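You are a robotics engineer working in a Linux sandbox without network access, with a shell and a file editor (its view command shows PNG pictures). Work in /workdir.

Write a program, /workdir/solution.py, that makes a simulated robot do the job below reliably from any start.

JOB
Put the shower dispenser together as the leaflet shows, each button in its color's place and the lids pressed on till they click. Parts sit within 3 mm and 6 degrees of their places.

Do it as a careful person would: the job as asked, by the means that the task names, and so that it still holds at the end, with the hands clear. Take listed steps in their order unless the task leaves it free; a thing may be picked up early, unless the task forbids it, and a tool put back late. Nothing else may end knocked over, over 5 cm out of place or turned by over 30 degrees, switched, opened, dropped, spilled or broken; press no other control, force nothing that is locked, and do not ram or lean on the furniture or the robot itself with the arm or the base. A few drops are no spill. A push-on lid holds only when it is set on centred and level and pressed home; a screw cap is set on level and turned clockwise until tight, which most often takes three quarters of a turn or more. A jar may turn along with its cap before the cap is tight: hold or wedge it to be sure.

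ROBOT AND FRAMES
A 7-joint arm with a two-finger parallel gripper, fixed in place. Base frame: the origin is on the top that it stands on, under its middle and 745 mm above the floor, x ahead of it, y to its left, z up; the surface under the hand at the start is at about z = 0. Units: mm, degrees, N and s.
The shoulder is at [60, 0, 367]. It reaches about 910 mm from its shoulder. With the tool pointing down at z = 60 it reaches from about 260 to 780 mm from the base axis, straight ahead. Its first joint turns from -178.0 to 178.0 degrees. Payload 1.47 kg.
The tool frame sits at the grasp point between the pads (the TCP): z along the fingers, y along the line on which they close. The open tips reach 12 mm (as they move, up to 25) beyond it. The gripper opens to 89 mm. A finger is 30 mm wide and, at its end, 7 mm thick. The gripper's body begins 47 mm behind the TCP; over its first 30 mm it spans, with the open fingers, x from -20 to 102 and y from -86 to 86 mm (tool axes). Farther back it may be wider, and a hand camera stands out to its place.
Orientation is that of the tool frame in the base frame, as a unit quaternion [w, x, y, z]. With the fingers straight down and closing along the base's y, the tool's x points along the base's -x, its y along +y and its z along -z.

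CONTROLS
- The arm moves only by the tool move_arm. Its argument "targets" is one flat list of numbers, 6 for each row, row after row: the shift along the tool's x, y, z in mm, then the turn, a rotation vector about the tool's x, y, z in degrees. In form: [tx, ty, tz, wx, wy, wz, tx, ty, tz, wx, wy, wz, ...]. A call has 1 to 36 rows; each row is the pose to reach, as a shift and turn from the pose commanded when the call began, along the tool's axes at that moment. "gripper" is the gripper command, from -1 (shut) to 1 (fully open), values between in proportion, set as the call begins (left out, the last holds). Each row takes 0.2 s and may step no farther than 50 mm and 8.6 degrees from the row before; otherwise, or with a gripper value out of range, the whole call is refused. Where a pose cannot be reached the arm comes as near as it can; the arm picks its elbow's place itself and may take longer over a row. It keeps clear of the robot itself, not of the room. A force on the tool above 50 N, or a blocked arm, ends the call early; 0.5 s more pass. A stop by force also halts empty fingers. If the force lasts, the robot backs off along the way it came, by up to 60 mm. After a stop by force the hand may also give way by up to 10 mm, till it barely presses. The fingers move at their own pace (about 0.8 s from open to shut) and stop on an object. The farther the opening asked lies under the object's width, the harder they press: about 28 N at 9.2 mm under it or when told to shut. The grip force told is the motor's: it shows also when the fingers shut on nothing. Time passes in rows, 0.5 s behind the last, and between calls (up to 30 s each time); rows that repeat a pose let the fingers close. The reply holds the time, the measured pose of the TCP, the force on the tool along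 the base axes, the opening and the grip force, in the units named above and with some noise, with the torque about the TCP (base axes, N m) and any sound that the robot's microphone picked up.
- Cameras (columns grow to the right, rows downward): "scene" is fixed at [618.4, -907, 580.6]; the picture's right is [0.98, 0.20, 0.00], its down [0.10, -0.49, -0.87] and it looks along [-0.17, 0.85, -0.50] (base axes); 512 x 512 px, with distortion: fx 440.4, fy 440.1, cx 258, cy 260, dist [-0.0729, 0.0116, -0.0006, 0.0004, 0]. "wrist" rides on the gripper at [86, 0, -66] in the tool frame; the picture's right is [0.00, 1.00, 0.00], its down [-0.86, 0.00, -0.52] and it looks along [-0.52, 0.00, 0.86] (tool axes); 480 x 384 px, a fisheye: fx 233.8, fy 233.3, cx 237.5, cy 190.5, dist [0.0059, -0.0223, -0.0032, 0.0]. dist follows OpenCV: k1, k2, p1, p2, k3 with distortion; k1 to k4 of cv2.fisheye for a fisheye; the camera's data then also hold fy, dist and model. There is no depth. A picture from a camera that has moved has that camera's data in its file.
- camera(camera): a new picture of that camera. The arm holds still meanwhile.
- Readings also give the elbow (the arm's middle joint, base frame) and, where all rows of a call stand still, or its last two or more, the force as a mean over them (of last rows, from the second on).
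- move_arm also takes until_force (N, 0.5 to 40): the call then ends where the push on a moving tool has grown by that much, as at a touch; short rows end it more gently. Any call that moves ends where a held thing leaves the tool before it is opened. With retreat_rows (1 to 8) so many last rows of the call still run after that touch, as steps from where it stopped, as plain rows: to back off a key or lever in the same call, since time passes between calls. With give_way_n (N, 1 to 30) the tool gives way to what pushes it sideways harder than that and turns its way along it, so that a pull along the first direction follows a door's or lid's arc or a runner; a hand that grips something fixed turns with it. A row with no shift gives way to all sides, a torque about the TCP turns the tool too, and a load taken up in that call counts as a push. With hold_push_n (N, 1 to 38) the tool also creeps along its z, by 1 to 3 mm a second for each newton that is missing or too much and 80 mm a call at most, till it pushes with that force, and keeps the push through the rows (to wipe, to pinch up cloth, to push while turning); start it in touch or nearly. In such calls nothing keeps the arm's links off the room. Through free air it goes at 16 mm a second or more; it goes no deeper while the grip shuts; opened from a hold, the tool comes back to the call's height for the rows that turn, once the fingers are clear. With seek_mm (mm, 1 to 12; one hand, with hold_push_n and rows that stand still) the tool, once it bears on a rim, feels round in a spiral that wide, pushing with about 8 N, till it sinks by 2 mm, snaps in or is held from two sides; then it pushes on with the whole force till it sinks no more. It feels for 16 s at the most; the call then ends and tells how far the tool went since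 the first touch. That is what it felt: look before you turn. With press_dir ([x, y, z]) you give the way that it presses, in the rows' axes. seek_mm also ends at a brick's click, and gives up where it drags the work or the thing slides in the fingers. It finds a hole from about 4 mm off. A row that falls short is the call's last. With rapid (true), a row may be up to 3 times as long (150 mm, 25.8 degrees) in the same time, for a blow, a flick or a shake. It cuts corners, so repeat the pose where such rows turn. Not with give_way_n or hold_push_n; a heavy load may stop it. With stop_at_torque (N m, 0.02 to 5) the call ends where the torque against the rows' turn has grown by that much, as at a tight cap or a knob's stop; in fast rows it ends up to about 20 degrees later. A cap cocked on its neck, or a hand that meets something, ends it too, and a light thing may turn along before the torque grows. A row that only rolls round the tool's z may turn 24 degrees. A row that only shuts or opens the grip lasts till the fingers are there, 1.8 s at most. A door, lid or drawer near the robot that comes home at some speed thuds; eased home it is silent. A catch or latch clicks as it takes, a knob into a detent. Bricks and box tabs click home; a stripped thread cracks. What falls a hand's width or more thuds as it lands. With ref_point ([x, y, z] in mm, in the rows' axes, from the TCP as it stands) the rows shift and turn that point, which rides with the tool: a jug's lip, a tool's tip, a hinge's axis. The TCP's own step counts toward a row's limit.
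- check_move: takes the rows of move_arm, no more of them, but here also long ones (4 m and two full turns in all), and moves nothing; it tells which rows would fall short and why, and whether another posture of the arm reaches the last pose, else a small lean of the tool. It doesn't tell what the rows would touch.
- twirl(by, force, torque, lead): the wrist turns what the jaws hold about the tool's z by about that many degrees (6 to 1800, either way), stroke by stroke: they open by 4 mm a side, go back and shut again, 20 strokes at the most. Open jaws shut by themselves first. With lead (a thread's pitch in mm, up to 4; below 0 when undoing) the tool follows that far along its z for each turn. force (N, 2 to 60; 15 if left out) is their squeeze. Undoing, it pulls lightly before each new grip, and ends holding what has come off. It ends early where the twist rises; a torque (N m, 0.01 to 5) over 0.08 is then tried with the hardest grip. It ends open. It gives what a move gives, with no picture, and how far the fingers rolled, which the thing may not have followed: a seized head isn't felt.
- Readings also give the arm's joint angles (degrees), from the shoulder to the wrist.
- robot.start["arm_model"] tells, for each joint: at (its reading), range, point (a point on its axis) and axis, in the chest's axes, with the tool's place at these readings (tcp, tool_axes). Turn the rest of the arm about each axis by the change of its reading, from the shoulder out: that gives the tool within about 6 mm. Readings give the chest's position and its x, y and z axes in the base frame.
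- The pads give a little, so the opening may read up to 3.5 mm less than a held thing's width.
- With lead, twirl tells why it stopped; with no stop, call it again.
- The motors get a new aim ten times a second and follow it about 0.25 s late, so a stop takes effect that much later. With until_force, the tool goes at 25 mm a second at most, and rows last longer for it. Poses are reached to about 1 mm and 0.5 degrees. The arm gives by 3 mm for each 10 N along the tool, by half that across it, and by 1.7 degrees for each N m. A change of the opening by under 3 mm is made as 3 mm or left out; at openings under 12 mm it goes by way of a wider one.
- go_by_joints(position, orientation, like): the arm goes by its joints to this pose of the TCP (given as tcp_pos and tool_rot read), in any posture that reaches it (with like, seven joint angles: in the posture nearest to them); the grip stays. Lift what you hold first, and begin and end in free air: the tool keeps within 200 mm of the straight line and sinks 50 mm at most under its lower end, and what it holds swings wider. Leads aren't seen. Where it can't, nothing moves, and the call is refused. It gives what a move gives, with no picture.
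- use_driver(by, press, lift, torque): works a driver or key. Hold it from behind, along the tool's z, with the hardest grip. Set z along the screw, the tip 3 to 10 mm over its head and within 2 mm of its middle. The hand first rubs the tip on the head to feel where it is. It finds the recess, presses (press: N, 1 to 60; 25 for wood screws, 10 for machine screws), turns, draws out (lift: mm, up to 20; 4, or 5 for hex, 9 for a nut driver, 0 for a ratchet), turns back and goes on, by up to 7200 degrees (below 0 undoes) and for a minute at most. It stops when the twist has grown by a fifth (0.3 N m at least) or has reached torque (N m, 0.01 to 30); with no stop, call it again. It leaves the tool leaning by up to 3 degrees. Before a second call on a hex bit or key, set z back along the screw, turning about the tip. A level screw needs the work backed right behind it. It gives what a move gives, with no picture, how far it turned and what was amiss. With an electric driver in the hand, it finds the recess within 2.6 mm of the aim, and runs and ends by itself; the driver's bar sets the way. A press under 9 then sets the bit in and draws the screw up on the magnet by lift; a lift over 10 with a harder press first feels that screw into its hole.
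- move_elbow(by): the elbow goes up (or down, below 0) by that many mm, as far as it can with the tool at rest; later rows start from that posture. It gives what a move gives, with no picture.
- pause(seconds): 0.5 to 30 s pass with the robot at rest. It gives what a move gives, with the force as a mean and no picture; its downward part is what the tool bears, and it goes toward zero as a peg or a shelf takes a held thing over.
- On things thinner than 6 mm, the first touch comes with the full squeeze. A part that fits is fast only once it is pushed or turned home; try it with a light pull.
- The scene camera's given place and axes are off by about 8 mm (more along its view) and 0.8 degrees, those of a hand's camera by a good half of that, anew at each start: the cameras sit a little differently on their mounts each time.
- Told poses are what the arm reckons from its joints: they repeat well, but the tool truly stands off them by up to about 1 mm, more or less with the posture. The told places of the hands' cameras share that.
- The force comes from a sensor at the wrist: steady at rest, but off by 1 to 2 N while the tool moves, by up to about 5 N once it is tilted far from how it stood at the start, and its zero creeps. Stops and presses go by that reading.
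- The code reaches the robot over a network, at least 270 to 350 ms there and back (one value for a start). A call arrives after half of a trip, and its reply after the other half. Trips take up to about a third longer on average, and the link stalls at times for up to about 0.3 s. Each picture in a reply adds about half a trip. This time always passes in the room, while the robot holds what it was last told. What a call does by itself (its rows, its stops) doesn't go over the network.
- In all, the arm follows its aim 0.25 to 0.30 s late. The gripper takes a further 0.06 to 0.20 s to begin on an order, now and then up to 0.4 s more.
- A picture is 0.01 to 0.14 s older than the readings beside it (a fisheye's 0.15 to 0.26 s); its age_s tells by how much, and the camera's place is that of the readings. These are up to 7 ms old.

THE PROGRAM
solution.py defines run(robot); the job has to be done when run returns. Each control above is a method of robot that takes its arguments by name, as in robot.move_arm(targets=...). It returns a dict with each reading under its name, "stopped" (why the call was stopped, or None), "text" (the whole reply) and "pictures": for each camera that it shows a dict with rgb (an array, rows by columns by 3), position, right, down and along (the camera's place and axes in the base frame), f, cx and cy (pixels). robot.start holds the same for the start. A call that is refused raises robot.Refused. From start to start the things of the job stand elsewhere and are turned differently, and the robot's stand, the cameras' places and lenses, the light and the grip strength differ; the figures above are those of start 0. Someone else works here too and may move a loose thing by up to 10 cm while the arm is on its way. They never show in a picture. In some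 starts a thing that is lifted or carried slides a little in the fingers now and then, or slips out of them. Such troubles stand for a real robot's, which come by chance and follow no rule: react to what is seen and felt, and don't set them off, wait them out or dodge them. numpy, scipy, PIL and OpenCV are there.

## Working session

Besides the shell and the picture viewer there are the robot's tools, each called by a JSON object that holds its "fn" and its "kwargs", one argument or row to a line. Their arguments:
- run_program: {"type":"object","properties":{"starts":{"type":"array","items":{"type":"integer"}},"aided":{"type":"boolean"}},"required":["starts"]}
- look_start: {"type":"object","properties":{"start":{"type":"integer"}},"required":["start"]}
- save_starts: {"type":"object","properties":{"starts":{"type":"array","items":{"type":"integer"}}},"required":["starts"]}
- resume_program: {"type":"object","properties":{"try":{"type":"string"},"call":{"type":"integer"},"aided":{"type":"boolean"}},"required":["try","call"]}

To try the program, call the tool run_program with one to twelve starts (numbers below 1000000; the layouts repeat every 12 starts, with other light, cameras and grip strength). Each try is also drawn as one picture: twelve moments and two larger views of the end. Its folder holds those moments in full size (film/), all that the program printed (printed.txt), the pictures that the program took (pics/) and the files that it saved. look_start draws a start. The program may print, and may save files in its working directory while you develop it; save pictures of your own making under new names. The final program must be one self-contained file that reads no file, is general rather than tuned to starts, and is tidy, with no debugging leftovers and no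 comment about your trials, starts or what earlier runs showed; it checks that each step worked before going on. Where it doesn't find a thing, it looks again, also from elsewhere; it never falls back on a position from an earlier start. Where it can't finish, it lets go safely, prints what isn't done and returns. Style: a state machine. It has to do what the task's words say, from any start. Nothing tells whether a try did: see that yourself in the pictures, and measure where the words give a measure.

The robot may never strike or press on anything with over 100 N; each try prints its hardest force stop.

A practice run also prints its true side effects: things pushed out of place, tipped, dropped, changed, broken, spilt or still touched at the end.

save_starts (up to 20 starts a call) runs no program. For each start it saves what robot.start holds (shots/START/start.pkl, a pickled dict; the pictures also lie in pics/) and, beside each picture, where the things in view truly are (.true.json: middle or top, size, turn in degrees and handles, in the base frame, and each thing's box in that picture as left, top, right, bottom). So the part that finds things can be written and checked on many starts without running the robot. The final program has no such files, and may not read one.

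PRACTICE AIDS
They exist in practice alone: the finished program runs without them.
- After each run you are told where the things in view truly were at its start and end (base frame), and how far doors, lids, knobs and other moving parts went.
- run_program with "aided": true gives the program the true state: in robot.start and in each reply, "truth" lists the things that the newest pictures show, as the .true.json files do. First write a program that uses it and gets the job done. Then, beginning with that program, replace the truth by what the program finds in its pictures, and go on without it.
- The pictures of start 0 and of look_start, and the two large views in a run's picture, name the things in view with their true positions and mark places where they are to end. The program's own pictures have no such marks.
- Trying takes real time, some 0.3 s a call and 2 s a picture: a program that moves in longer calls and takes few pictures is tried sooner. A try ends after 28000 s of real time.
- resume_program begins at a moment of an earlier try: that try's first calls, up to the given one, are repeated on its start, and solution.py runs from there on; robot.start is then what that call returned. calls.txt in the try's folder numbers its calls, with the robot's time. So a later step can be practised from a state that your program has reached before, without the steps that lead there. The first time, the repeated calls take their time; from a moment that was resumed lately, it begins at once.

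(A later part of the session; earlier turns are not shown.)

```bash
cd /workdir && cat src/k_job.py
```

```text
# ---------------------------------------------------------------- the job

IN_HAND = np.array([1.2, 0.3, 1.2, 0.5, 2.0, 0.3])
NUDGED = np.array([2.0, 2.0, 0.4, 0.002, 0.002, 0.6])
# Ways in which a part may have slid between the pads.
SLIDES = grid([-3, 0, 3], [0], [2.5, 5, 7.5, 10, 13], [0], [-4, 0, 4], [0])
# Offsets on the stand at which a part is tried, one after another, until it goes in.
SEARCH = [(0, 0), (0, 1.6), (0, -1.6), (-2, 0), (2, 0), (0, -3.2), (0, 3.2)]


class Assembly:
    """The state machine: each state does one step, checks it, and returns the next state."""

    MAX_STATES, MAX_SETBACKS_IN_A_ROW = 400, 10

    def __init__(self, robot):
        self.robot, self.arm, self.scene = robot, Arm(robot), Scene()
        self.focus, self.visited = EVERYWHERE, []
        self.part = self.grasp = self.way = self.seat = self.target = self.exit = None

    def run(self):
        state, setbacks, progress = self.begin, 0, 0
        for _ in range(self.MAX_STATES):
            try:
                state = state()
            except (Setback, self.robot.Refused) as setback:
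                print(f"Setback: {setback}.")
                filled = sum(seat.filled for seat in self.scene.seats)
                setbacks, progress = 1 if filled > progress else setbacks + 1, max(filled, progress)
                self.focus = getattr(setback, "focus", None) or self.focus
                state = self.recover if setbacks < self.MAX_SETBACKS_IN_A_ROW else None
            if not state:
                break
        self.withdraw()
        left = [str(seat) for seat in self.scene.seats if not seat.filled or seat.shape is LID and not seat.clicked]
        print(f"Not done: {', '.join(left)}." if left else "The dispenser is put together.")

    # Getting about

    def travel(self, goals, obstacles, opening=0.0):
        """Takes the hand to one of some postures, with a load low over the table if it can; False if there is no way."""
        arm, table, refused = self.arm, self.scene.table, []
        for careful, (goal, _) in itertools.product((True, False) if arm.load else (False,), goals):
            ends = np.array([arm.pose.p, tool_at(goal).p])

            def allowed(q):
                tcp = link_frames(q)[-1][0]
                safe = (tcp[:, 2] < ends[:, 2].max() + 130) & (table.inset(tcp) > min(table.inset(ends).min() - 10, 80))
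                return np.all([safe | (not careful)] + [np.abs(q - bad).max(1) > 10 for bad in refused], 0)

            for _ in range(3):
                path = obstacles.joint_path(arm.joints, goal, max(arm.opening, opening), arm.load, allowed)
                if not path:
                    break
                failed = arm.follow(path)
                if failed is None:
                    return True
                refused.append(failed)
        return False

    def look_from(self, tools, showing=None):
        """A picture from the first of some tool poses that the arm can get to and that shows some points, or None."""
        scene = self.scene
        obstacles = scene.obstacles(floor=CARRY_HEIGHT)
        for tool in tools:
            if showing is not None and any(
                    sight_blocked(pose.to_local(showing), pose.to_local((tool @ WRIST_CAMERA).p), boxes, 3.0).mean() > 0.15
                    for pose, boxes in scene.fixtures() + scene.others(self.part)):
                continue
            if obstacles.tool_clearance([tool], self.arm.opening) > 15:
                goals = [goal for goal in obstacles.reach(tool) if goal[1] < 8]
                if self.travel(goals[:3], obstacles):
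                    return self.arm.look()
        return None

    def overview(self, least_area):
        """Adds the overview that shows most that is new, if it shows enough."""
        poses = self.scene.table.survey_poses(*self.focus, self.scene.fixtures())
        view = self.look_from(tool for area, tool in poses if area > least_area
                              and all(norm(tool.p - place) > 90 for place in self.visited))
        if view:
            self.visited.append(view.tool.p)
            self.scene.add(view)
        return view

    @staticmethod
    def aimed_at(point, heading, distance, lean=0.0):
        """The tool pose from which the camera looks straight at a point."""
        R = tool_axes(heading, lean)
        return Pose(point - R @ (WRIST_CAMERA.p + distance * WRIST_CAMERA.R[:, 2]), R)

    def stand_views(self, turn_by, distance, point=(0, 10, 60)):
        stand = self.scene.stand
        return [self.aimed_at(stand.to_world(point), stand.yaw + 90 + turn_by + aside, distance + more, lean)
                for more in (0, 60) for aside, lean in itertools.product((0, 20, -20), (0, -20))]

    def release(self, opening):
        self.arm.load = None
        self.arm.set_opening(opening)
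        self.back_out()

    def back_out(self):
        """Draws the hand straight out to the height it came in from."""
        if self.exit:
            (out, height), self.exit = self.exit, None
            self.arm.move(self.arm.pose.shifted(out * (height - self.arm.pose.p[2])))

    def withdraw(self):
        """Sets down what is still held and leaves the hand clear."""
        arm = self.arm
        try:
            self.back_out()
            if arm.load:
                try:
                    self.put_aside()()
                except Setback:
                    pass
            if arm.load:
                arm.move(arm.pose.shifted(-arm.pose.p[2] * Z), step=8, until_force=4)
                arm.load = None
                arm.set_opening(self.grasp.width + 12)
            arm.move(arm.pose.shifted(max(290 - arm.pose.p[2], 0) * Z))
        except (Setback, self.robot.Refused) as setback:
            print(f"Setback: {setback}.")

    # States that look

    def begin(self):
        pictures, arm = self.robot.start["pictures"], self.arm
        self.scene.table.add(View(pictures["scene"]), self.scene.fixtures())
        self.scene.add(View(pictures["wrist"], arm.opening))
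        arm.move(arm.pose.shifted(max(360 - arm.pose.p[2], 0) * Z), opening=Arm.WIDE)
        return self.survey

    def survey(self):
        scene = self.scene
        while self.overview(40000 if self.focus is EVERYWHERE else 8000):
            pass
        if not scene.unmoved(LEAFLET, scene.leaflet, 0.2) and not scene.find_leaflet():
            raise Setback("the leaflet was not found", EVERYWHERE)
        if not scene.unmoved(STAND, scene.stand, 0.4) and not scene.find_stand(calibrate=not self.arm.mount.any()):
            raise Setback("the stand was not found", EVERYWHERE)
        if not self.arm.mount.any():
            return self.calibrate
        return self.inspect if norm(scene.stand.p - self.focus[0]) < self.focus[1] + 60 else self.find_parts

    def calibrate(self):
        """Finds how the camera sits on the hand, from pictures of the stand from all sides."""
        scene = self.scene
        facing = wrap(np.degrees(np.arctan2(*(scene.stand.p - SHOULDER)[1::-1])) - scene.stand.yaw - 90)
        turns = sorted((0, 90, 180, 270), key=lambda turn_by: (turn_by - facing) % 360)
        views = [view for turn_by in turns if (view := self.look_from(self.stand_views(turn_by, 230)))]
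        for view in views:
            view.set_mount(scene.views[0].mount)
        if len(views) < 2:
            raise Setback("the stand could not be seen from close by", EVERYWHERE)
        stand, solids = scene.stand, [(BASE, MOUNT)]
        for reaches in (WIDE_REACHES, WIDE_REACHES, (3, 2, 1.5, 1.5)):
            stand = fit(STAND, stand, views + scene.views, solids, FLAT, reaches=reaches, calibrate=True)
        if agreement(STAND, stand, views, solids)[0] < 0.45:
            raise Setback("the stand is not where it was seen", EVERYWHERE)
        self.arm.mount, scene.stand = views[0].mount, stand
        scene.views += views
        scene.redraw(self.arm.mount)
        scene.leaflet = fit(LEAFLET, scene.leaflet, scene.views, solids + [(stand, STAND.bulk)])
        return self.find_parts

    def find_parts(self):
        scene = self.scene
        if not any(seat.hue is not None for seat in scene.seats) and not scene.read_leaflet(scene.views):
            plan = scene.leaflet.to_world([PLAN_BARS[1], 0, 45])
            view = self.look_from(self.aimed_at(plan, scene.easel.yaw + 90 + aside, distance)
                                  for distance in (300, 380) for aside in (0, 30, -30))
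            if not (view and scene.read_leaflet([view])):
                raise Setback("the leaflet could not be read", EVERYWHERE)
        scene.find_parts(*self.focus)
        if scene.missing() and self.focus is not EVERYWHERE:
            self.focus = EVERYWHERE
            return self.survey
        while scene.missing() and self.overview(1500):
            scene.find_parts(*self.focus)
        self.focus = None
        return self.choose

    def inspect(self):
        """Looks the stand over from three sides."""
        scene = self.scene
        views = [view for turn_by in (-50, 0, 50) if (view := self.look_from(self.stand_views(turn_by, 230, (0, -10, 100))))]
        if len(views) < 2:
            raise Setback("the stand could not be seen from close by", EVERYWHERE)
        scene.refit_stand(views)
        scene.review(views)
        if self.focus:
            return self.find_parts
        if scene.missing():
            raise Setback("a part has left its place", around(scene.stand.p))
        return self.choose

    def examine(self):
        """Makes sure from two sides which way round the chosen part lies."""
        scene, part = self.scene, self.part
        middle, level = part.pose.to_world(part.shape.middle), max(part.pose.R.T[:2], key=lambda axis: norm(axis[:2]))
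        views = []
        for side in np.degrees(np.arctan2(level[1], level[0])) + [0, 90]:
            headings = sorted([side, side + 180], key=lambda heading: -tool_axes(heading)[:, 0] @ self.arm.pose.R[:, 0])
            tools = [self.aimed_at(middle, heading + aside, distance, lean) for aside in (0, 25, -25)
                     for distance, lean in ((250, 5), (310, 5), (260, -12)) for heading in headings]
            views += filter(None, [self.look_from(tools, part.pose.to_world(part.shape.corners))])
        if views:
            found = recognise(part.spot, views, scene.around_part(part), [part.shape])
            if not found:
                raise Setback(f"the {part.shape.name} is not where it was seen", around(part.spot))
            part.pose, part.hue = found.pose, found.hue
        part.examined = True
        return self.choose

    # States that work

    def choose(self):
        """Picks the next part of the leaflet's current step, and how to take it."""
        scene = self.scene
        for seat in scene.seats:
            if seat.shape is LID and seat.filled and not seat.clicked:
                self.seat = seat
                return self.press
        step = scene.step()
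        if step is None:
            return None
        parts = [part for part in scene.loose if part.shape is step]
        for part in sorted(parts, key=lambda part: (-part.level, part is not self.part, norm(part.spot - scene.stand.p))):
            if not part.examined:
                self.part = part
                return self.examine
            planner = Planner(scene, part, margin=1.5)
            for _, grasp, way, seat in planner.plans(scene.seats_for(part))[:6]:
                if self.travel(way.goals[:4], planner.travel, way.opening):
                    self.part, self.grasp, self.way, self.seat = part, grasp, way, seat
                    return self.pick
        raise Setback(f"no {step.name} was found within reach", EVERYWHERE)

    def locate(self, views):
        """Brings the chosen part's pose up to date from close pictures."""
        scene, part = self.scene, self.part
        solids = scene.around_part(part)
        pose = fit(part.shape, part.pose, views, solids, *((ASTRAY / 2, part.pose) if part.seat else ()))
        if agreement(part.shape, pose, views[-1:], solids)[0] < 0.4:
            raise Setback(f"the {part.shape.name} is not where it was seen", around(part.spot))
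        part.pose = pose

    def pick(self):
        arm, scene, part, grasp, way = self.arm, self.scene, self.part, self.grasp, self.way
        arm.move(way.hover, opening=way.opening, settle=3)
        views = [arm.look()]
        self.locate(views)
        scene.failed.append(way.tool)
        if not arm.can_run(arm.rows(part.pose @ grasp.tool, 15.0)):
            raise Setback(f"the arm cannot get down to the {part.shape.name} this way")
        self.exit, out = way.exit, way.exit[0] * (part.shape.depth + 14)
        arm.reach((part.pose @ grasp.tool).shifted(out))
        views.append(arm.look())
        self.locate(views)
        tool = part.pose @ grasp.tool
        arm.move(tool.shifted(out * 0.8), settle=0)
        arm.move(tool, step=5, until_force=7)
        if arm.pose.gap(tool)[0] > 2.5:
            raise Setback(f"the fingers met something on their way to the {part.shape.name}", around(part.spot))
        arm.set_opening(0)
        if not -4 < arm.opening - grasp.width < 2:
            arm.set_opening(way.opening)
            raise Setback(f"the fingers did not close on the {part.shape.name}", around(part.spot))
        arm.load, arm.grip_width = grasp.load, arm.opening
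        scene.failed.pop()
        scene.loose.remove(part)
        if part.seat and part.shape is BUTTON and part.pose.R[2, 2] < 0.98:
            return self.straighten
        part.seat = None
        self.back_out()
        return self.carry

    def straighten(self):
        """Swings a held button that has pulled its pump forward back up, and the pump with it."""
        arm, stand, seat = self.arm, self.scene.stand, self.part.seat
        self.seat, self.part.seat = seat, None
        local = stand.inv() @ arm.pose @ arm.load[1]
        angle = np.degrees(np.arctan2(local.R[2, 1], local.R[1, 1]))
        rest = seat.tipped(angle).twist_to(local)
        for share in np.linspace(1, 0, 7)[1:]:
            if arm.move(stand @ seat.tipped(angle * share).nudged(rest * share) @ self.grasp.tool, step=2, until_force=12):
                break
        self.exit = Z, arm.pose.p[2] + seat.hover - seat.local.p[2]
        self.release(self.way.opening)
        return self.verify

    def check_load(self, view):
        """Finds in a picture how the held part sits in the fingers, and returns that grasp."""
        (shape, held), solids = self.grasp.load, self.scene.screens()
        pads = view.tool @ Pose((0, 0, 12))

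        def trial(slide):
            start = pads.nudged(slide) @ pads.inv() @ view.tool @ held
            pose = fit(shape, start, [view], solids, spread=IN_HAND, frame=pads, reaches=(3, 2, 1.5))
            share, count = agreement(shape, pose, [view], solids)
            return share * count, count, Grasp(shape, pose.inv() @ view.tool, self.grasp.width)

        shown, count, grasp = trial(np.zeros(6))
        if count < 25:
            return self.grasp
        best = max(map(trial, SLIDES), key=lambda result: result[0])
        if best[0] > max(1.25 * shown + 3, 0.5 * best[1]):
            self.grasp = grasp = best[2]
        elif shown < 0.3 * count:
            raise Setback(f"it is unclear how the {shape.name} sits in the fingers")
        self.arm.load = grasp.load
        return grasp

    def carry(self):
        """Takes the held part over its seat, if this grasp is meant for that."""
        if not self.seat:
            return self.put_aside
        planner = Planner(self.scene, self.part, margin=0.0)
        seating = planner.seating(self.check_load(self.arm.look()), self.seat)
        if not seating:
            raise Setback(f"the {self.seat} cannot go in as it is held")
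        self.target, self.way = seating
        if not self.travel(self.way.goals, planner.travel):
            self.scene.failed.append(self.way.tool)
            raise Setback(f"there is no way to the place of the {self.seat}")
        return self.insert

    def put_aside(self):
        """Takes the held part over a clearing, turned so that it can be taken up in a better grasp."""
        arm, scene, part = self.arm, self.scene, self.part
        grasp = Grasp(part.shape, arm.load[1].inv(), self.grasp.width)
        planner = Planner(scene, part, margin=1.5)
        for seats in (scene.seats_for(part), []):
            staging = planner.staging(grasp, seats)
            if staging and self.travel(staging[2].goals, planner.travel):
                _, self.target, self.way = staging
                return self.set_down
        raise Setback(f"there is no way to put the {part.shape.name} anywhere")

    def set_down(self):
        """Lowers the held part until it touches the table, and lets go."""
        arm, part, way = self.arm, self.part, self.way
        self.scene.failed.append(way.tool)
        if not arm.can_run(arm.rows(way.tool, 15.0)):
            raise Setback(f"the arm cannot set the {part.shape.name} down this way")
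        self.scene.failed.pop()
        self.exit = way.exit
        arm.reach(way.tool.shifted(way.exit[0] * 25))
        arm.move(way.tool.shifted(-6 * Z), step=2, until_force=4)
        part.pose, part.level, part.examined = self.target.shifted((arm.pose.p - way.tool.p) * [1, 1, 0]), 0.0, False
        self.scene.loose.append(part)
        self.release(way.opening)
        return self.recover if self.focus else self.choose

    def sight_seat(self, local):
        """Takes a picture and returns where a place on the stand is and the tool pose that puts the held part there."""
        scene, view = self.scene, self.arm.look()
        grasp = self.check_load(view)
        solids = [(BASE, MOUNT), *scene.built(), (view.tool @ grasp.load[1], grasp.shape.bulk)]
        stand = fit(STAND, scene.stand, [view], solids, NUDGED)
        if agreement(STAND, stand, [view], solids)[0] < 0.35:
            raise Setback("the stand is not where it was seen", around(scene.stand.p))
        if (stand @ local).gap(scene.stand @ local)[0] < 2:
            stand = scene.stand
        return stand @ local, stand @ local @ grasp.tool

    def lower(self, bottom):
        """Lowers the held part in short steps, yielding to side forces, until it bears, clicks or is low enough."""
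        arm, seat = self.arm, self.seat
        rest, push = arm.force, np.zeros(3)
        for _ in range(45):
            height = arm.pose.p[2] - bottom
            if arm.clicked or height < seat.stop + 0.5 or push[2] > (seat.press if height < 4 else min(seat.press, 8)):
                break
            side = push * [1, 1, 0]
            excess = norm(side) - 0.8 - 0.3 * push[2]
            sliding = 6 < height < seat.entry - 5 and push[2] < 1
            down = min(4.0 if sliding else 1.5, height - seat.stop)
            arm.shift(unit(side) * (excess > 0) * min(0.3 + 0.15 * excess, 0.8) - down * Z)
            push = arm.force - rest
        return arm.pose.p[2] - bottom

    def insert(self):
        arm, scene, seat = self.arm, self.scene, self.seat
        local = scene.stand.inv() @ self.target
        target, tool = self.sight_seat(local)
        scene.failed.append(self.way.tool)
        if not arm.can_run(arm.rows(tool, 15.0)):
            raise Setback(f"the arm cannot get down to the place of the {seat} this way")
        self.exit, arm.clicked = self.way.exit, False
        for offset in SEARCH:
            arm.reach(tool.shifted((seat.entry + 12) * Z))
            target, tool = self.sight_seat(local)
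            for _ in range(2):
                arm.shift(target.to_world([0, 0, seat.entry + 3]) + scene.stand.R @ [*offset, 0] - (arm.pose @ arm.load[1]).p)
            short = self.lower(arm.pose.p[2] - (arm.pose @ arm.load[1]).p[2] + target.p[2])
            if arm.clicked or short < 3:
                break
            arm.shift((seat.entry + 5 - short) * Z)
        else:
            raise Setback(f"the {seat} stopped {short:.0f} mm short of its seat", around(scene.stand.p))
        scene.failed.pop()
        seat.clicked = arm.clicked
        arm.shift(max(arm.force[2] - 1.5, 0) * 0.3 * Z)
        self.release(self.way.opening)
        return self.verify

    def verify(self):
        """Checks that the part sits in its place, and has the whole stand looked over when that ends a step."""
        if self.scene.seated(self.seat, [self.arm.look()]) < 0.45:
            raise Setback(f"the {self.seat} does not show in its place", around(self.scene.stand.p))
        self.seat.filled = True
        return self.choose if self.scene.step() is self.seat.shape else self.inspect

    def press(self):
        """Presses a lid that has not clicked yet home with the shut fingertips."""
        arm, scene, seat = self.arm, self.scene, self.seat
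        top = (scene.stand @ seat.local).to_world([0, 0, 21]) + finger_reach(0) * Z
        obstacles = scene.obstacles(floor=CARRY_HEIGHT)
        arm.set_opening(0)
        tools = [Pose(top + 30 * Z, tool_axes(scene.stand.yaw + turn_by)) for turn_by in (90, 0, 180, 270)]
        if not any(self.travel(obstacles.reach(tool), obstacles) for tool in tools):
            raise Setback(f"there is no way to the {seat}")
        arm.clicked = False
        arm.reach(Pose(top + 12 * Z, arm.pose.R))
        arm.move(Pose(top - 15 * Z, arm.pose.R), step=1, until_force=35)
        arm.move(Pose(top + 12 * Z, arm.pose.R))
        arm.move(Pose(top - 5 * Z, arm.pose.R), step=1, until_force=3)
        seat.clicked = arm.clicked or abs(arm.pose.p[2] - top[2]) < 2
        arm.move(Pose(top + 60 * Z, arm.pose.R), opening=Arm.WIDE)
        if not seat.clicked:
            seat.filled = False
            raise Setback(f"the {seat} did not click", around(scene.stand.p))
        return self.verify

    def recover(self):
        """Draws the hand out, frees it, and has the table looked at again where the setback asks for that."""
        arm, scene = self.arm, self.scene
        self.back_out()
        if arm.load:
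            return self.put_aside
        if not self.focus:
            return self.choose
        arm.set_opening(Arm.WIDE)
        self.visited, scene.views = [], []
        scene.table.forget()
        scene.add(arm.look())
        return self.survey


def run(robot):
    Assembly(robot).run()
```

```bash
cd /workdir && cat src/a_geom.py src/b_shapes.py src/c_view.py
```

```text
import functools
import itertools
import re

import cv2
import numpy as np
from scipy.spatial import cKDTree
from scipy.spatial.transform import Rotation

# ---------------------------------------------------------------- geometry

X, Y, Z = np.eye(3)


def rot(axis, degrees):
    """Rotation matrices about a coordinate axis (0, 1 or 2)."""
    angle = np.radians(np.asarray(degrees, float))
    i, j = (axis + 1) % 3, (axis + 2) % 3
    R = np.zeros(angle.shape + (3, 3))
    R[..., axis, axis] = 1
    R[..., i, i] = R[..., j, j] = np.cos(angle)
    R[..., j, i] = np.sin(angle)
    R[..., i, j] = -np.sin(angle)
    return R


def turn(vector):
    return Rotation.from_rotvec(vector, degrees=True).as_matrix()


def turn_vector(R):
    return Rotation.from_matrix(R).as_rotvec(degrees=True)


def wrap(degrees):
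    return (np.asarray(degrees) + 180.0) % 360.0 - 180.0


def norm(v):
    return np.linalg.norm(v, axis=-1)


def unit(v):
    return v / (norm(v)[..., None] + 1e-12)


class Pose:
    """A rigid placement: a position in mm and a rotation matrix."""

    def __init__(self, p=(0, 0, 0), R=np.eye(3)):
        self.p = np.array(p, float)
        self.R = np.array(R, float)

    @staticmethod
    def flat(x, y, yaw, z=0.0):
        return Pose((x, y, z), rot(2, yaw))

    def __matmul__(self, other):
        return Pose(self.p + self.R @ other.p, self.R @ other.R)

    def inv(self):
        return Pose(-self.R.T @ self.p, self.R.T)

    def to_world(self, points):
        return np.asarray(points, float) @ self.R.T + self.p

    def to_local(self, points):
        return (np.asarray(points, float) - self.p) @ self.R

    def shifted(self, shift):
        return Pose(self.p + shift, self.R)

    def nudged(self, twist):
        """The pose after a shift and a turn along its own axes."""
        return self @ Pose(twist[:3], turn(twist[3:]))

    def twist_to(self, other):
        step = self.inv() @ other
        return np.concatenate([step.p, turn_vector(step.R)])

    def gap(self, other):
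        """Distance in mm and angle in degrees to another pose."""
        twist = self.twist_to(other)
        return norm(twist[:3]), norm(twist[3:])

    @property
    def yaw(self):
        return np.degrees(np.arctan2(self.R[1, 0], self.R[0, 0]))


def box_distance(points, boxes):
    """Signed distance of points to the nearest of some boxes (rows of x0, x1, y0, y1, z0, z1)."""
    lo, hi = boxes[:, 0:6:2], boxes[:, 1:6:2]
    out = np.abs(points[..., None, :] - (lo + hi) / 2) - (hi - lo) / 2
    return (norm(np.maximum(out, 0)) + np.minimum(out.max(-1), 0)).min(-1)


def sight_blocked(points, eye, boxes, grow):
    """Whether the lines from points to an eye cross any of the boxes, grown by some mm."""
    way = (eye - points)[:, None, :]
    way = np.where(np.abs(way) < 1e-9, 1e-9, way)
    a = (boxes[:, 0:6:2] - grow - points[:, None, :]) / way
    b = (boxes[:, 1:6:2] + grow - points[:, None, :]) / way
    enter, leave = np.minimum(a, b).max(-1), np.maximum(a, b).min(-1)
    return ((enter < leave) & (leave > 0) & (enter < 1)).any(-1)


def box_corners(box):
    return np.array(list(itertools.product(box[0:2], box[2:4], box[4:6])), float)


def grid(*axes):
    return np.stack(np.meshgrid(*axes, indexing="ij"), -1).reshape(-1, len(axes))


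# ---------------------------------------------------------------- the kit and the robot's mount


class Shape:
    """A thing made of boxes: rows of x0, x1, y0, y1, z0, z1, edge radius and tone.

    `bulk` bounds it for collisions. Boxes listed in `plain` give no edges. `grips` are the
    pairs of faces that the fingers can take, as a closing axis and the box between them; the
    tips reach `depth` under its top. `rests` are the turns after which it lies still. `signs`
    tell its faces apart: a face's normal, a line of points on it, a step to either side, and
    whether the line stands out from its sides."""

    def __init__(self, name, boxes, bulk, step=3.0, plain=(), lowest=0.0, grips=(), depth=0.0, rests=(), signs=(),
                 symmetry=1):
        self.name = name
        self.boxes = np.array(boxes, float)
        self.bulk = np.array(bulk, float)
        self.grips = [(axis, np.array(box, float)) for axis, box in grips]
        self.rests = [turn(vector) for vector in [(0, 0, 0), *rests]]
        self.depth, self.signs, self.symmetry = depth, signs, symmetry
        self.corners = np.concatenate([box_corners(box) for box in self.boxes])
        self.middle = (self.corners.min(0) + self.corners.max(0)) / 2
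        self.radius = norm(self.corners - self.middle).max()
        self._sample_edges(step, plain, lowest)

    def _sample_edges(self, step, plain, lowest):
        samples = []
        for index, box in enumerate(self.boxes):
            if index in plain:
                continue
            same_tone = self.boxes[(self.boxes[:, 7] == box[7]) & (np.arange(len(self.boxes)) != index)]
            for axis, side1, side2 in itertools.product(range(3), (0, 1), (0, 1)):
                i, j = (axis + 1) % 3, (axis + 2) % 3
                low, high = box[2 * axis] + box[6] + 1, box[2 * axis + 1] - box[6] - 1
                count = int((high - low) // step) + 1
                n1, n2 = np.eye(3)[i] * (2 * side1 - 1), np.eye(3)[j] * (2 * side2 - 1)
                edge = (index * 3 + axis) * 4 + side1 * 2 + side2
                for along in (low + high) / 2 + (np.arange(count) - (count - 1) / 2) * step:
                    point = np.zeros(3)
                    point[[axis, i, j]] = along, box[2 * i + side1], box[2 * j + side2]
                    probes = point + 0.7 * np.array([n1 - n2, n2 - n1, n1 + n2])
                    if point[2] >= lowest and (not len(same_tone) or (box_distance(probes, same_tone) > 0).all()):
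                        samples.append((point, np.eye(3)[axis], n1, n2, box[6], edge))
        self.point, self.tangent, self.n1, self.n2, self.rounding, self.edge = map(np.array, zip(*samples))

    def outline(self, eye):
        """Edge points as seen from an eye, and whether each shows as a line and is a contour."""
        to_eye = eye - self.point
        a, b = (to_eye * self.n1).sum(1), (to_eye * self.n2).sum(1)
        contour = a * b < 0
        normal = unit(np.where(contour[:, None], self.n1 * np.abs(b)[:, None] + self.n2 * np.abs(a)[:, None],
                               self.n1 + self.n2))
        crease = (a > 0) & (b > 0) & (self.rounding < 2)
        return self.point + self.rounding[:, None] * (normal - self.n1 - self.n2), contour | crease, contour

    def resting(self, rest, spot, yaw):
        """The pose in which it lies on a level surface in one of its rests, its middle over a spot of that surface."""
        R = rot(2, yaw) @ self.rests[rest]
        return Pose(spot - [*(R @ self.middle)[:2], (self.corners @ R[2]).min()], R)


WHITE, GREY, DARK, CLEAR, TINT = range(5)
BAYS = (-78.0, 0.0, 78.0)
SEAT_Y, SEAT_Z, PLATE_Z = 12.2, 50.0, 12.5
SIDES = [(90, 0, 0), (-90, 0, 0), (0, 90, 0), (0, -90, 0)]
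OVER = [(180, 0, 0)]

STAND = Shape(
    "stand",
    [[-118.5, 118.5, -64, 64, 0, 12.5, 1.5, GREY], [-114.5, 114.5, -11.9, 51.6, 12.5, 49.5, 0.6, WHITE],
     [-114.5, 114.5, 50.6, 62.6, 12.5, 122, 1.9, WHITE]]
    + [[x - 8.5, x + 8.5, 40.1, 43.6, 86, 119, 0, WHITE] for x in BAYS]
    + [[x - 22.7, x + 22.7, -11, 34.6, 50, 56, 0, DARK] for x in BAYS],
    bulk=[[-120, 120, -65, 65, 0, 12], [-114, 114, -12, 51, 0, 50], [-114, 114, 50, 63, 0, 122]]
    + [[x - 8.5, x + 8.5, 39.5, 51, 86, 120] for x in BAYS]
    + [[x - 22.7, x + 22.7, -11, 34.6, 50, 56] for x in BAYS],
    step=4.0, plain=(6, 7, 8), lowest=11.5)
PUMP = Shape(
    "pump",
    [[-20, 20, -20, 20, 0, 34, 0, GREY], [-12, 12, -38, -19, 9, 29.3, 2, GREY],
     [-8, 8, -48, -44.5, 9, 28.5, 0, DARK], [-3, 3, -45, -37, 9, 28, 0, DARK], [-5, 5, -5, 5, 33, 42, 0, WHITE]],
    bulk=[[-20, 20, -20, 20, 0, 34], [-12, 12, -38, -20, 1, 29], [-8, 8, -48, -38, 9, 29], [-6, 6, -6, 6, 34, 42]],
    step=2.0, plain=(3, 4), depth=22, rests=SIDES[1:] + [(163, 0, 0), (-152, 0, 0), (0, 152, 0), (0, -152, 0)],
    grips=[(0, [-20, 20, -20, 20, 0, 34]), (1, [-8, 8, -48, 20, 9, 28])],
    signs=[(Z, grid([-3, 3], [-3, 3], [41]), 13 * aside, True) for aside in (X, Y)])
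CHAMBER = Shape(
    "chamber",
    [[-26, 26, -26, 26, 0, 9.3, 0, WHITE], [-26, 26, -26, 26, 9.3, 90, 0, CLEAR],
     [-13.4, -4, 25, 35.4, 0, 35, 0, WHITE], [4, 13.4, 25, 35.4, 0, 35, 0, WHITE]],
    bulk=[[-26, 26, -26, 26, 0, 90], [-13.4, 13.4, 26, 35.4, 0, 35]],
    depth=28, rests=SIDES[:1] + SIDES[2:] + OVER + [(-99.7, 0, 0)],
    grips=[(0, [-26, 26, -26, 26, 0, 90]), (1, [-26, 26, -26, 26, 38, 90])])
LID = Shape(
    "lid",
    [[-26.5, 26.5, -26.5, 26.5, 6.4, 21.4, 3.5, WHITE], [-21.8, 21.8, -21.8, 21.8, 0, 6.6, 0, GREY]],
    bulk=[[-26.5, 26.5, -26.5, 26.5, 6.8, 21], [-22.7, 22.7, -22.7, 22.7, 0, 7]],
    step=2.5, depth=10, rests=SIDES[:1] + OVER, symmetry=4,
    grips=[(0, [-26.5, 26.5, -24, 24, 9, 19]), (1, [-24, 24, -26.5, 26.5, 9, 19])],
    signs=[(side * Z, line + [0, 0, 12 + 9 * side], 24.5 * aside, side < 0) for side in (1, -1)
           for line, aside in ((grid([0], [-12, 0, 12], [0]), X), (grid([-12, 0, 12], [0], [0]), Y))])
BUTTON = Shape(
    "button",
    [[-22, 22, -8, -1.8, 0, 30, 1, TINT], [-22, -3.4, -2, 8, 0, 30, 0, TINT], [3.4, 22, -2, 8, 0, 30, 0, TINT],
     [-4, 4, -2, 8, 22.4, 30, 0, TINT]],
    bulk=[[-22, 22, -8, 8, 0, 30]],
    step=2.0, depth=21, rests=SIDES + OVER,
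    grips=[(0, [-22, 22, -8, 8, 0, 30]), (1, [-22, 22, -8, 8, 0, 30])],
    signs=[(side * Y, grid([0], [8 * side], z), 9 * X, side > 0 and z[0] < 22)
           for side in (1, -1) for z in ([2, 4.5, 7], [11, 15, 19], [25.5, 27.5])]
    + [(side * Z, grid([0], [1, 3.5, 6], [15 + 15 * side]), 14 * X, side < 0) for side in (1, -1)])

LEAFLET = Shape("leaflet", [[-210, 210, 0, 2, 0, 301, 0, WHITE]], bulk=[[-216, 216, -6, 30, -3, 308]], step=8.0)
LEAFLET_ON_EASEL = Pose((0, 1, 4), rot(0, -30))
PLAN_BARS = (81.0, 126.0, 170.0)
EASEL = np.array([[-212, 212, 0, 200, 0, 10], [-212, 212, 80, 200, 0, 130], [-212, 212, 130, 200, 0, 265]], float)

# The robot's plate, pedestal, pole with its flange and head, and foot, in the base frame.
MOUNT = np.array([[-137, 138, -131, 216, 70, 100], [-95, 95, -95, 95, 0, 70], [-128, -78, 147, 197, 100, 800],
                  [-146, -60, 129, 215, 100, 110], [-205, 0, 70, 275, 755, 915], [-35, 123, -63, 63, 100, 170],
                  [0, 120, -60, 60, 170, 400]], float)


# ---------------------------------------------------------------- pictures

# The wrist camera in the tool frame; its axes are right, down and along.
WRIST_CAMERA = Pose((86.4, 0.0, -67.0), rot(1, -31.1) @ rot(2, 90))


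def finger_reach(opening):
    """How far the fingertips stand beyond the TCP."""
    return np.sqrt(55.0 ** 2 - (opening / 2 - 9) ** 2) - 30


def finger_boxes(opening):
    half, tip = opening / 2, finger_reach(opening)
    right = np.array([[-15.7, 15.7, half, half + 7.2, tip - 46, tip],
                      [-9, 9, half, half + 14, tip - 50, tip - 10],
                      [-16, 16, half - 3, half + 19, tip - 62, tip - 39],
                      [-9, 9, half, half + 32, -90, tip - 50],
                      [-9, 9, half, min(half + 48, 86), -90, tip - 58]])
    left = right[:, [0, 1, 3, 2, 4, 5]] * [1, 1, -1, -1, 1, 1]
    return np.concatenate([right, left])


PALM = np.array([[-20, 32, -51, 51, -100, -47], [-37, 38, -51, 51, -152, -90]], float)
FITTINGS = np.array([[70, 108, -17, 17, -100, -56], [35, 80, -7, 7, -128, -80], [-56, -20, -18, 18, -122, -82]], float)


class View:
    """A picture with its camera.

    `mount` corrects the told camera pose along its own axes; its seventh number is how many
    pixels a bright area spills over a black one."""

    def __init__(self, picture, opening=None, mount=np.zeros(7)):
        self.rgb = np.asarray(picture["rgb"])
        self.size = np.array(self.rgb.shape[1::-1])
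        axes = np.array([picture["right"], picture["down"], picture["along"]], float).T
        self.told = Pose(picture["position"], Rotation.from_matrix(axes).as_matrix())
        self.focal = np.array([picture["f"], picture.get("fy", picture["f"])])
        self.centre = np.array([picture["cx"], picture["cy"]])
        self.dist = np.array(picture.get("dist", np.zeros(5)), float)
        self.fisheye = picture.get("model") == "fisheye"
        self.opening = opening
        self.tool = self.told @ WRIST_CAMERA.inv()
        self.smooth = cv2.GaussianBlur(self.rgb.astype(np.float32), (0, 0), 0.6)
        self.set_mount(mount)

    def set_mount(self, mount):
        self.mount = mount
        self.camera = self.told.nudged(mount[:6])
        self.eye = self.camera.p

    def project(self, points, camera=None):
        local = (camera or self.camera).to_local(points)
        k, across, depth = self.dist, local[..., :2], local[..., 2]
        if self.fisheye:
            r = norm(across) + 1e-9
            t = np.arctan2(r, depth)
            bent = np.where(t < 1.3, t * np.polyval([k[3], k[2], k[1], k[0], 1], t * t), 9.0)
            return across * (bent / r)[..., None] * self.focal + self.centre
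        flat = across / np.maximum(depth, 1e-3)[..., None]
        x, y = flat[..., 0], flat[..., 1]
        r2 = np.minimum(x * x + y * y, 2.0)
        skew = np.stack([2 * k[2] * x * y + k[3] * (r2 + 2 * x * x), k[2] * (r2 + 2 * y * y) + 2 * k[3] * x * y], -1)
        bent = flat * np.polyval([k[4], k[1], k[0], 1], r2)[..., None] + np.clip(skew, -0.1, 0.1)
        return np.clip(bent * self.focal + self.centre, -1e4, 1e4)

    def in_frame(self, pixels, border=3):
        inside = ((pixels > border) & (pixels < self.size - 1 - border)).all(-1)
        return inside & (norm(pixels - self.centre) < 0.51 * self.size[0] - border) if self.fisheye else inside

    def behind_hand(self, points, grow):
        if self.opening is None:
            return np.zeros(len(points), bool)
        hand = np.concatenate([finger_boxes(self.opening), PALM + [0, 4, -4, 4, 0, 4]])
        return sight_blocked(self.tool.to_local(points), self.tool.to_local(self.eye), hand, grow)

    def sees(self, points, solids=(), grow=3.0):
        """Which points show in the picture, hidden neither by the hand nor by (pose, boxes) pairs."""
        seen = self.in_frame(self.project(points))
        seen[seen] = ~self.behind_hand(points[seen], grow)
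        for pose, boxes in solids:
            seen[seen] = ~sight_blocked(pose.to_local(points[seen]), pose.to_local(self.eye), boxes, grow)
        return seen

    def sample(self, image, points):
        return sample(image, self.project(points))

    def chroma(self):
        """Per pixel: warmth (red over blue), lean (magenta over green) and brightness, as logarithms."""
        r, g, b = np.log(cv2.GaussianBlur(self.smooth, (0, 0), 0.6) + 8).transpose(2, 0, 1)
        return np.stack([r - b, r + b - 2 * g, (r + g + b) / 3], -1)

    def bare(self):
        """The chroma that the bare wooden top would have at each pixel."""
        chroma = self.chroma
        warmth, lean = chroma[..., 0], chroma[..., 1]
        brown = (warmth > 0.3) & (warmth < 1.3) & (lean > -0.15) & (lean < 0.35)
        if brown.mean() < 0.01:
            return np.broadcast_to(np.float32([0.7, 0.05, 4.4]), chroma.shape)
        typical = np.median(chroma[brown & (warmth >= np.percentile(warmth[brown], 30))], 0)
        expected = np.broadcast_to(typical, chroma.shape)
        for _ in range(3):
            ratio = warmth / expected[..., 0]
            wood = (ratio > 0.72) & (ratio < 1.4) & (np.abs(lean - expected[..., 1]) < 0.15)
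            wood = cv2.erode(wood.astype(np.float32), np.ones((5, 5)))
            weight = cv2.blur(cv2.blur(wood, (35, 35)), (35, 35))[..., None]
            total = cv2.blur(cv2.blur(chroma * wood[..., None], (35, 35)), (35, 35))
            expected = (total + 0.02 * typical) / (weight + 0.02)
        return expected

    def foreign(self):
        """Per pixel, from 0 where it shows bare wood to 1 where it shows something else."""
        ratio = self.chroma[..., 0] / self.bare[..., 0]
        _, lean, brightness = (self.chroma - self.bare).transpose(2, 0, 1)
        signs = [(0.85 - ratio) / 0.3, (ratio - 1.3) / 0.3, (np.abs(lean) - 0.12) / 0.15, (brightness - 0.3) / 0.25]
        return np.clip(np.max(signs, 0), 0, 1).astype(np.float32)

    def vivid(self):
        """Per pixel, from 0 for wood and greys to 1 for a strong colour."""
        warmth, lean = self.chroma[..., 0], self.chroma[..., 1] - self.bare[..., 1]
        signs = [(warmth / self.bare[..., 0] - 1.25) / 0.3, (np.abs(lean) - 0.2) / 0.2, (-warmth - 0.4) / 0.3]
        return np.clip(np.max(signs, 0), 0, 1).astype(np.float32)

    def unlike_wall(self):
        """Per pixel, 1 where it is too green or too blue to show a wall."""
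        return ((self.chroma[..., 0] < -0.25) | (self.chroma[..., 1] - self.bare[..., 1] < -0.25)).astype(np.float32)


def sample(image, pixels, how=cv2.INTER_LINEAR):
    """Values of an image at an array of pixel positions."""
    flat = pixels.reshape(-1, 2).astype(np.float32)
    padded = np.concatenate([flat, np.zeros((512 - len(flat) % 512, 2), np.float32)]).reshape(-1, 512, 2)
    values = cv2.remap(image, padded, None, how, borderMode=cv2.BORDER_REPLICATE)
    return values.reshape((-1,) + image.shape[2:])[:len(flat)].reshape(pixels.shape[:-1] + image.shape[2:])
```

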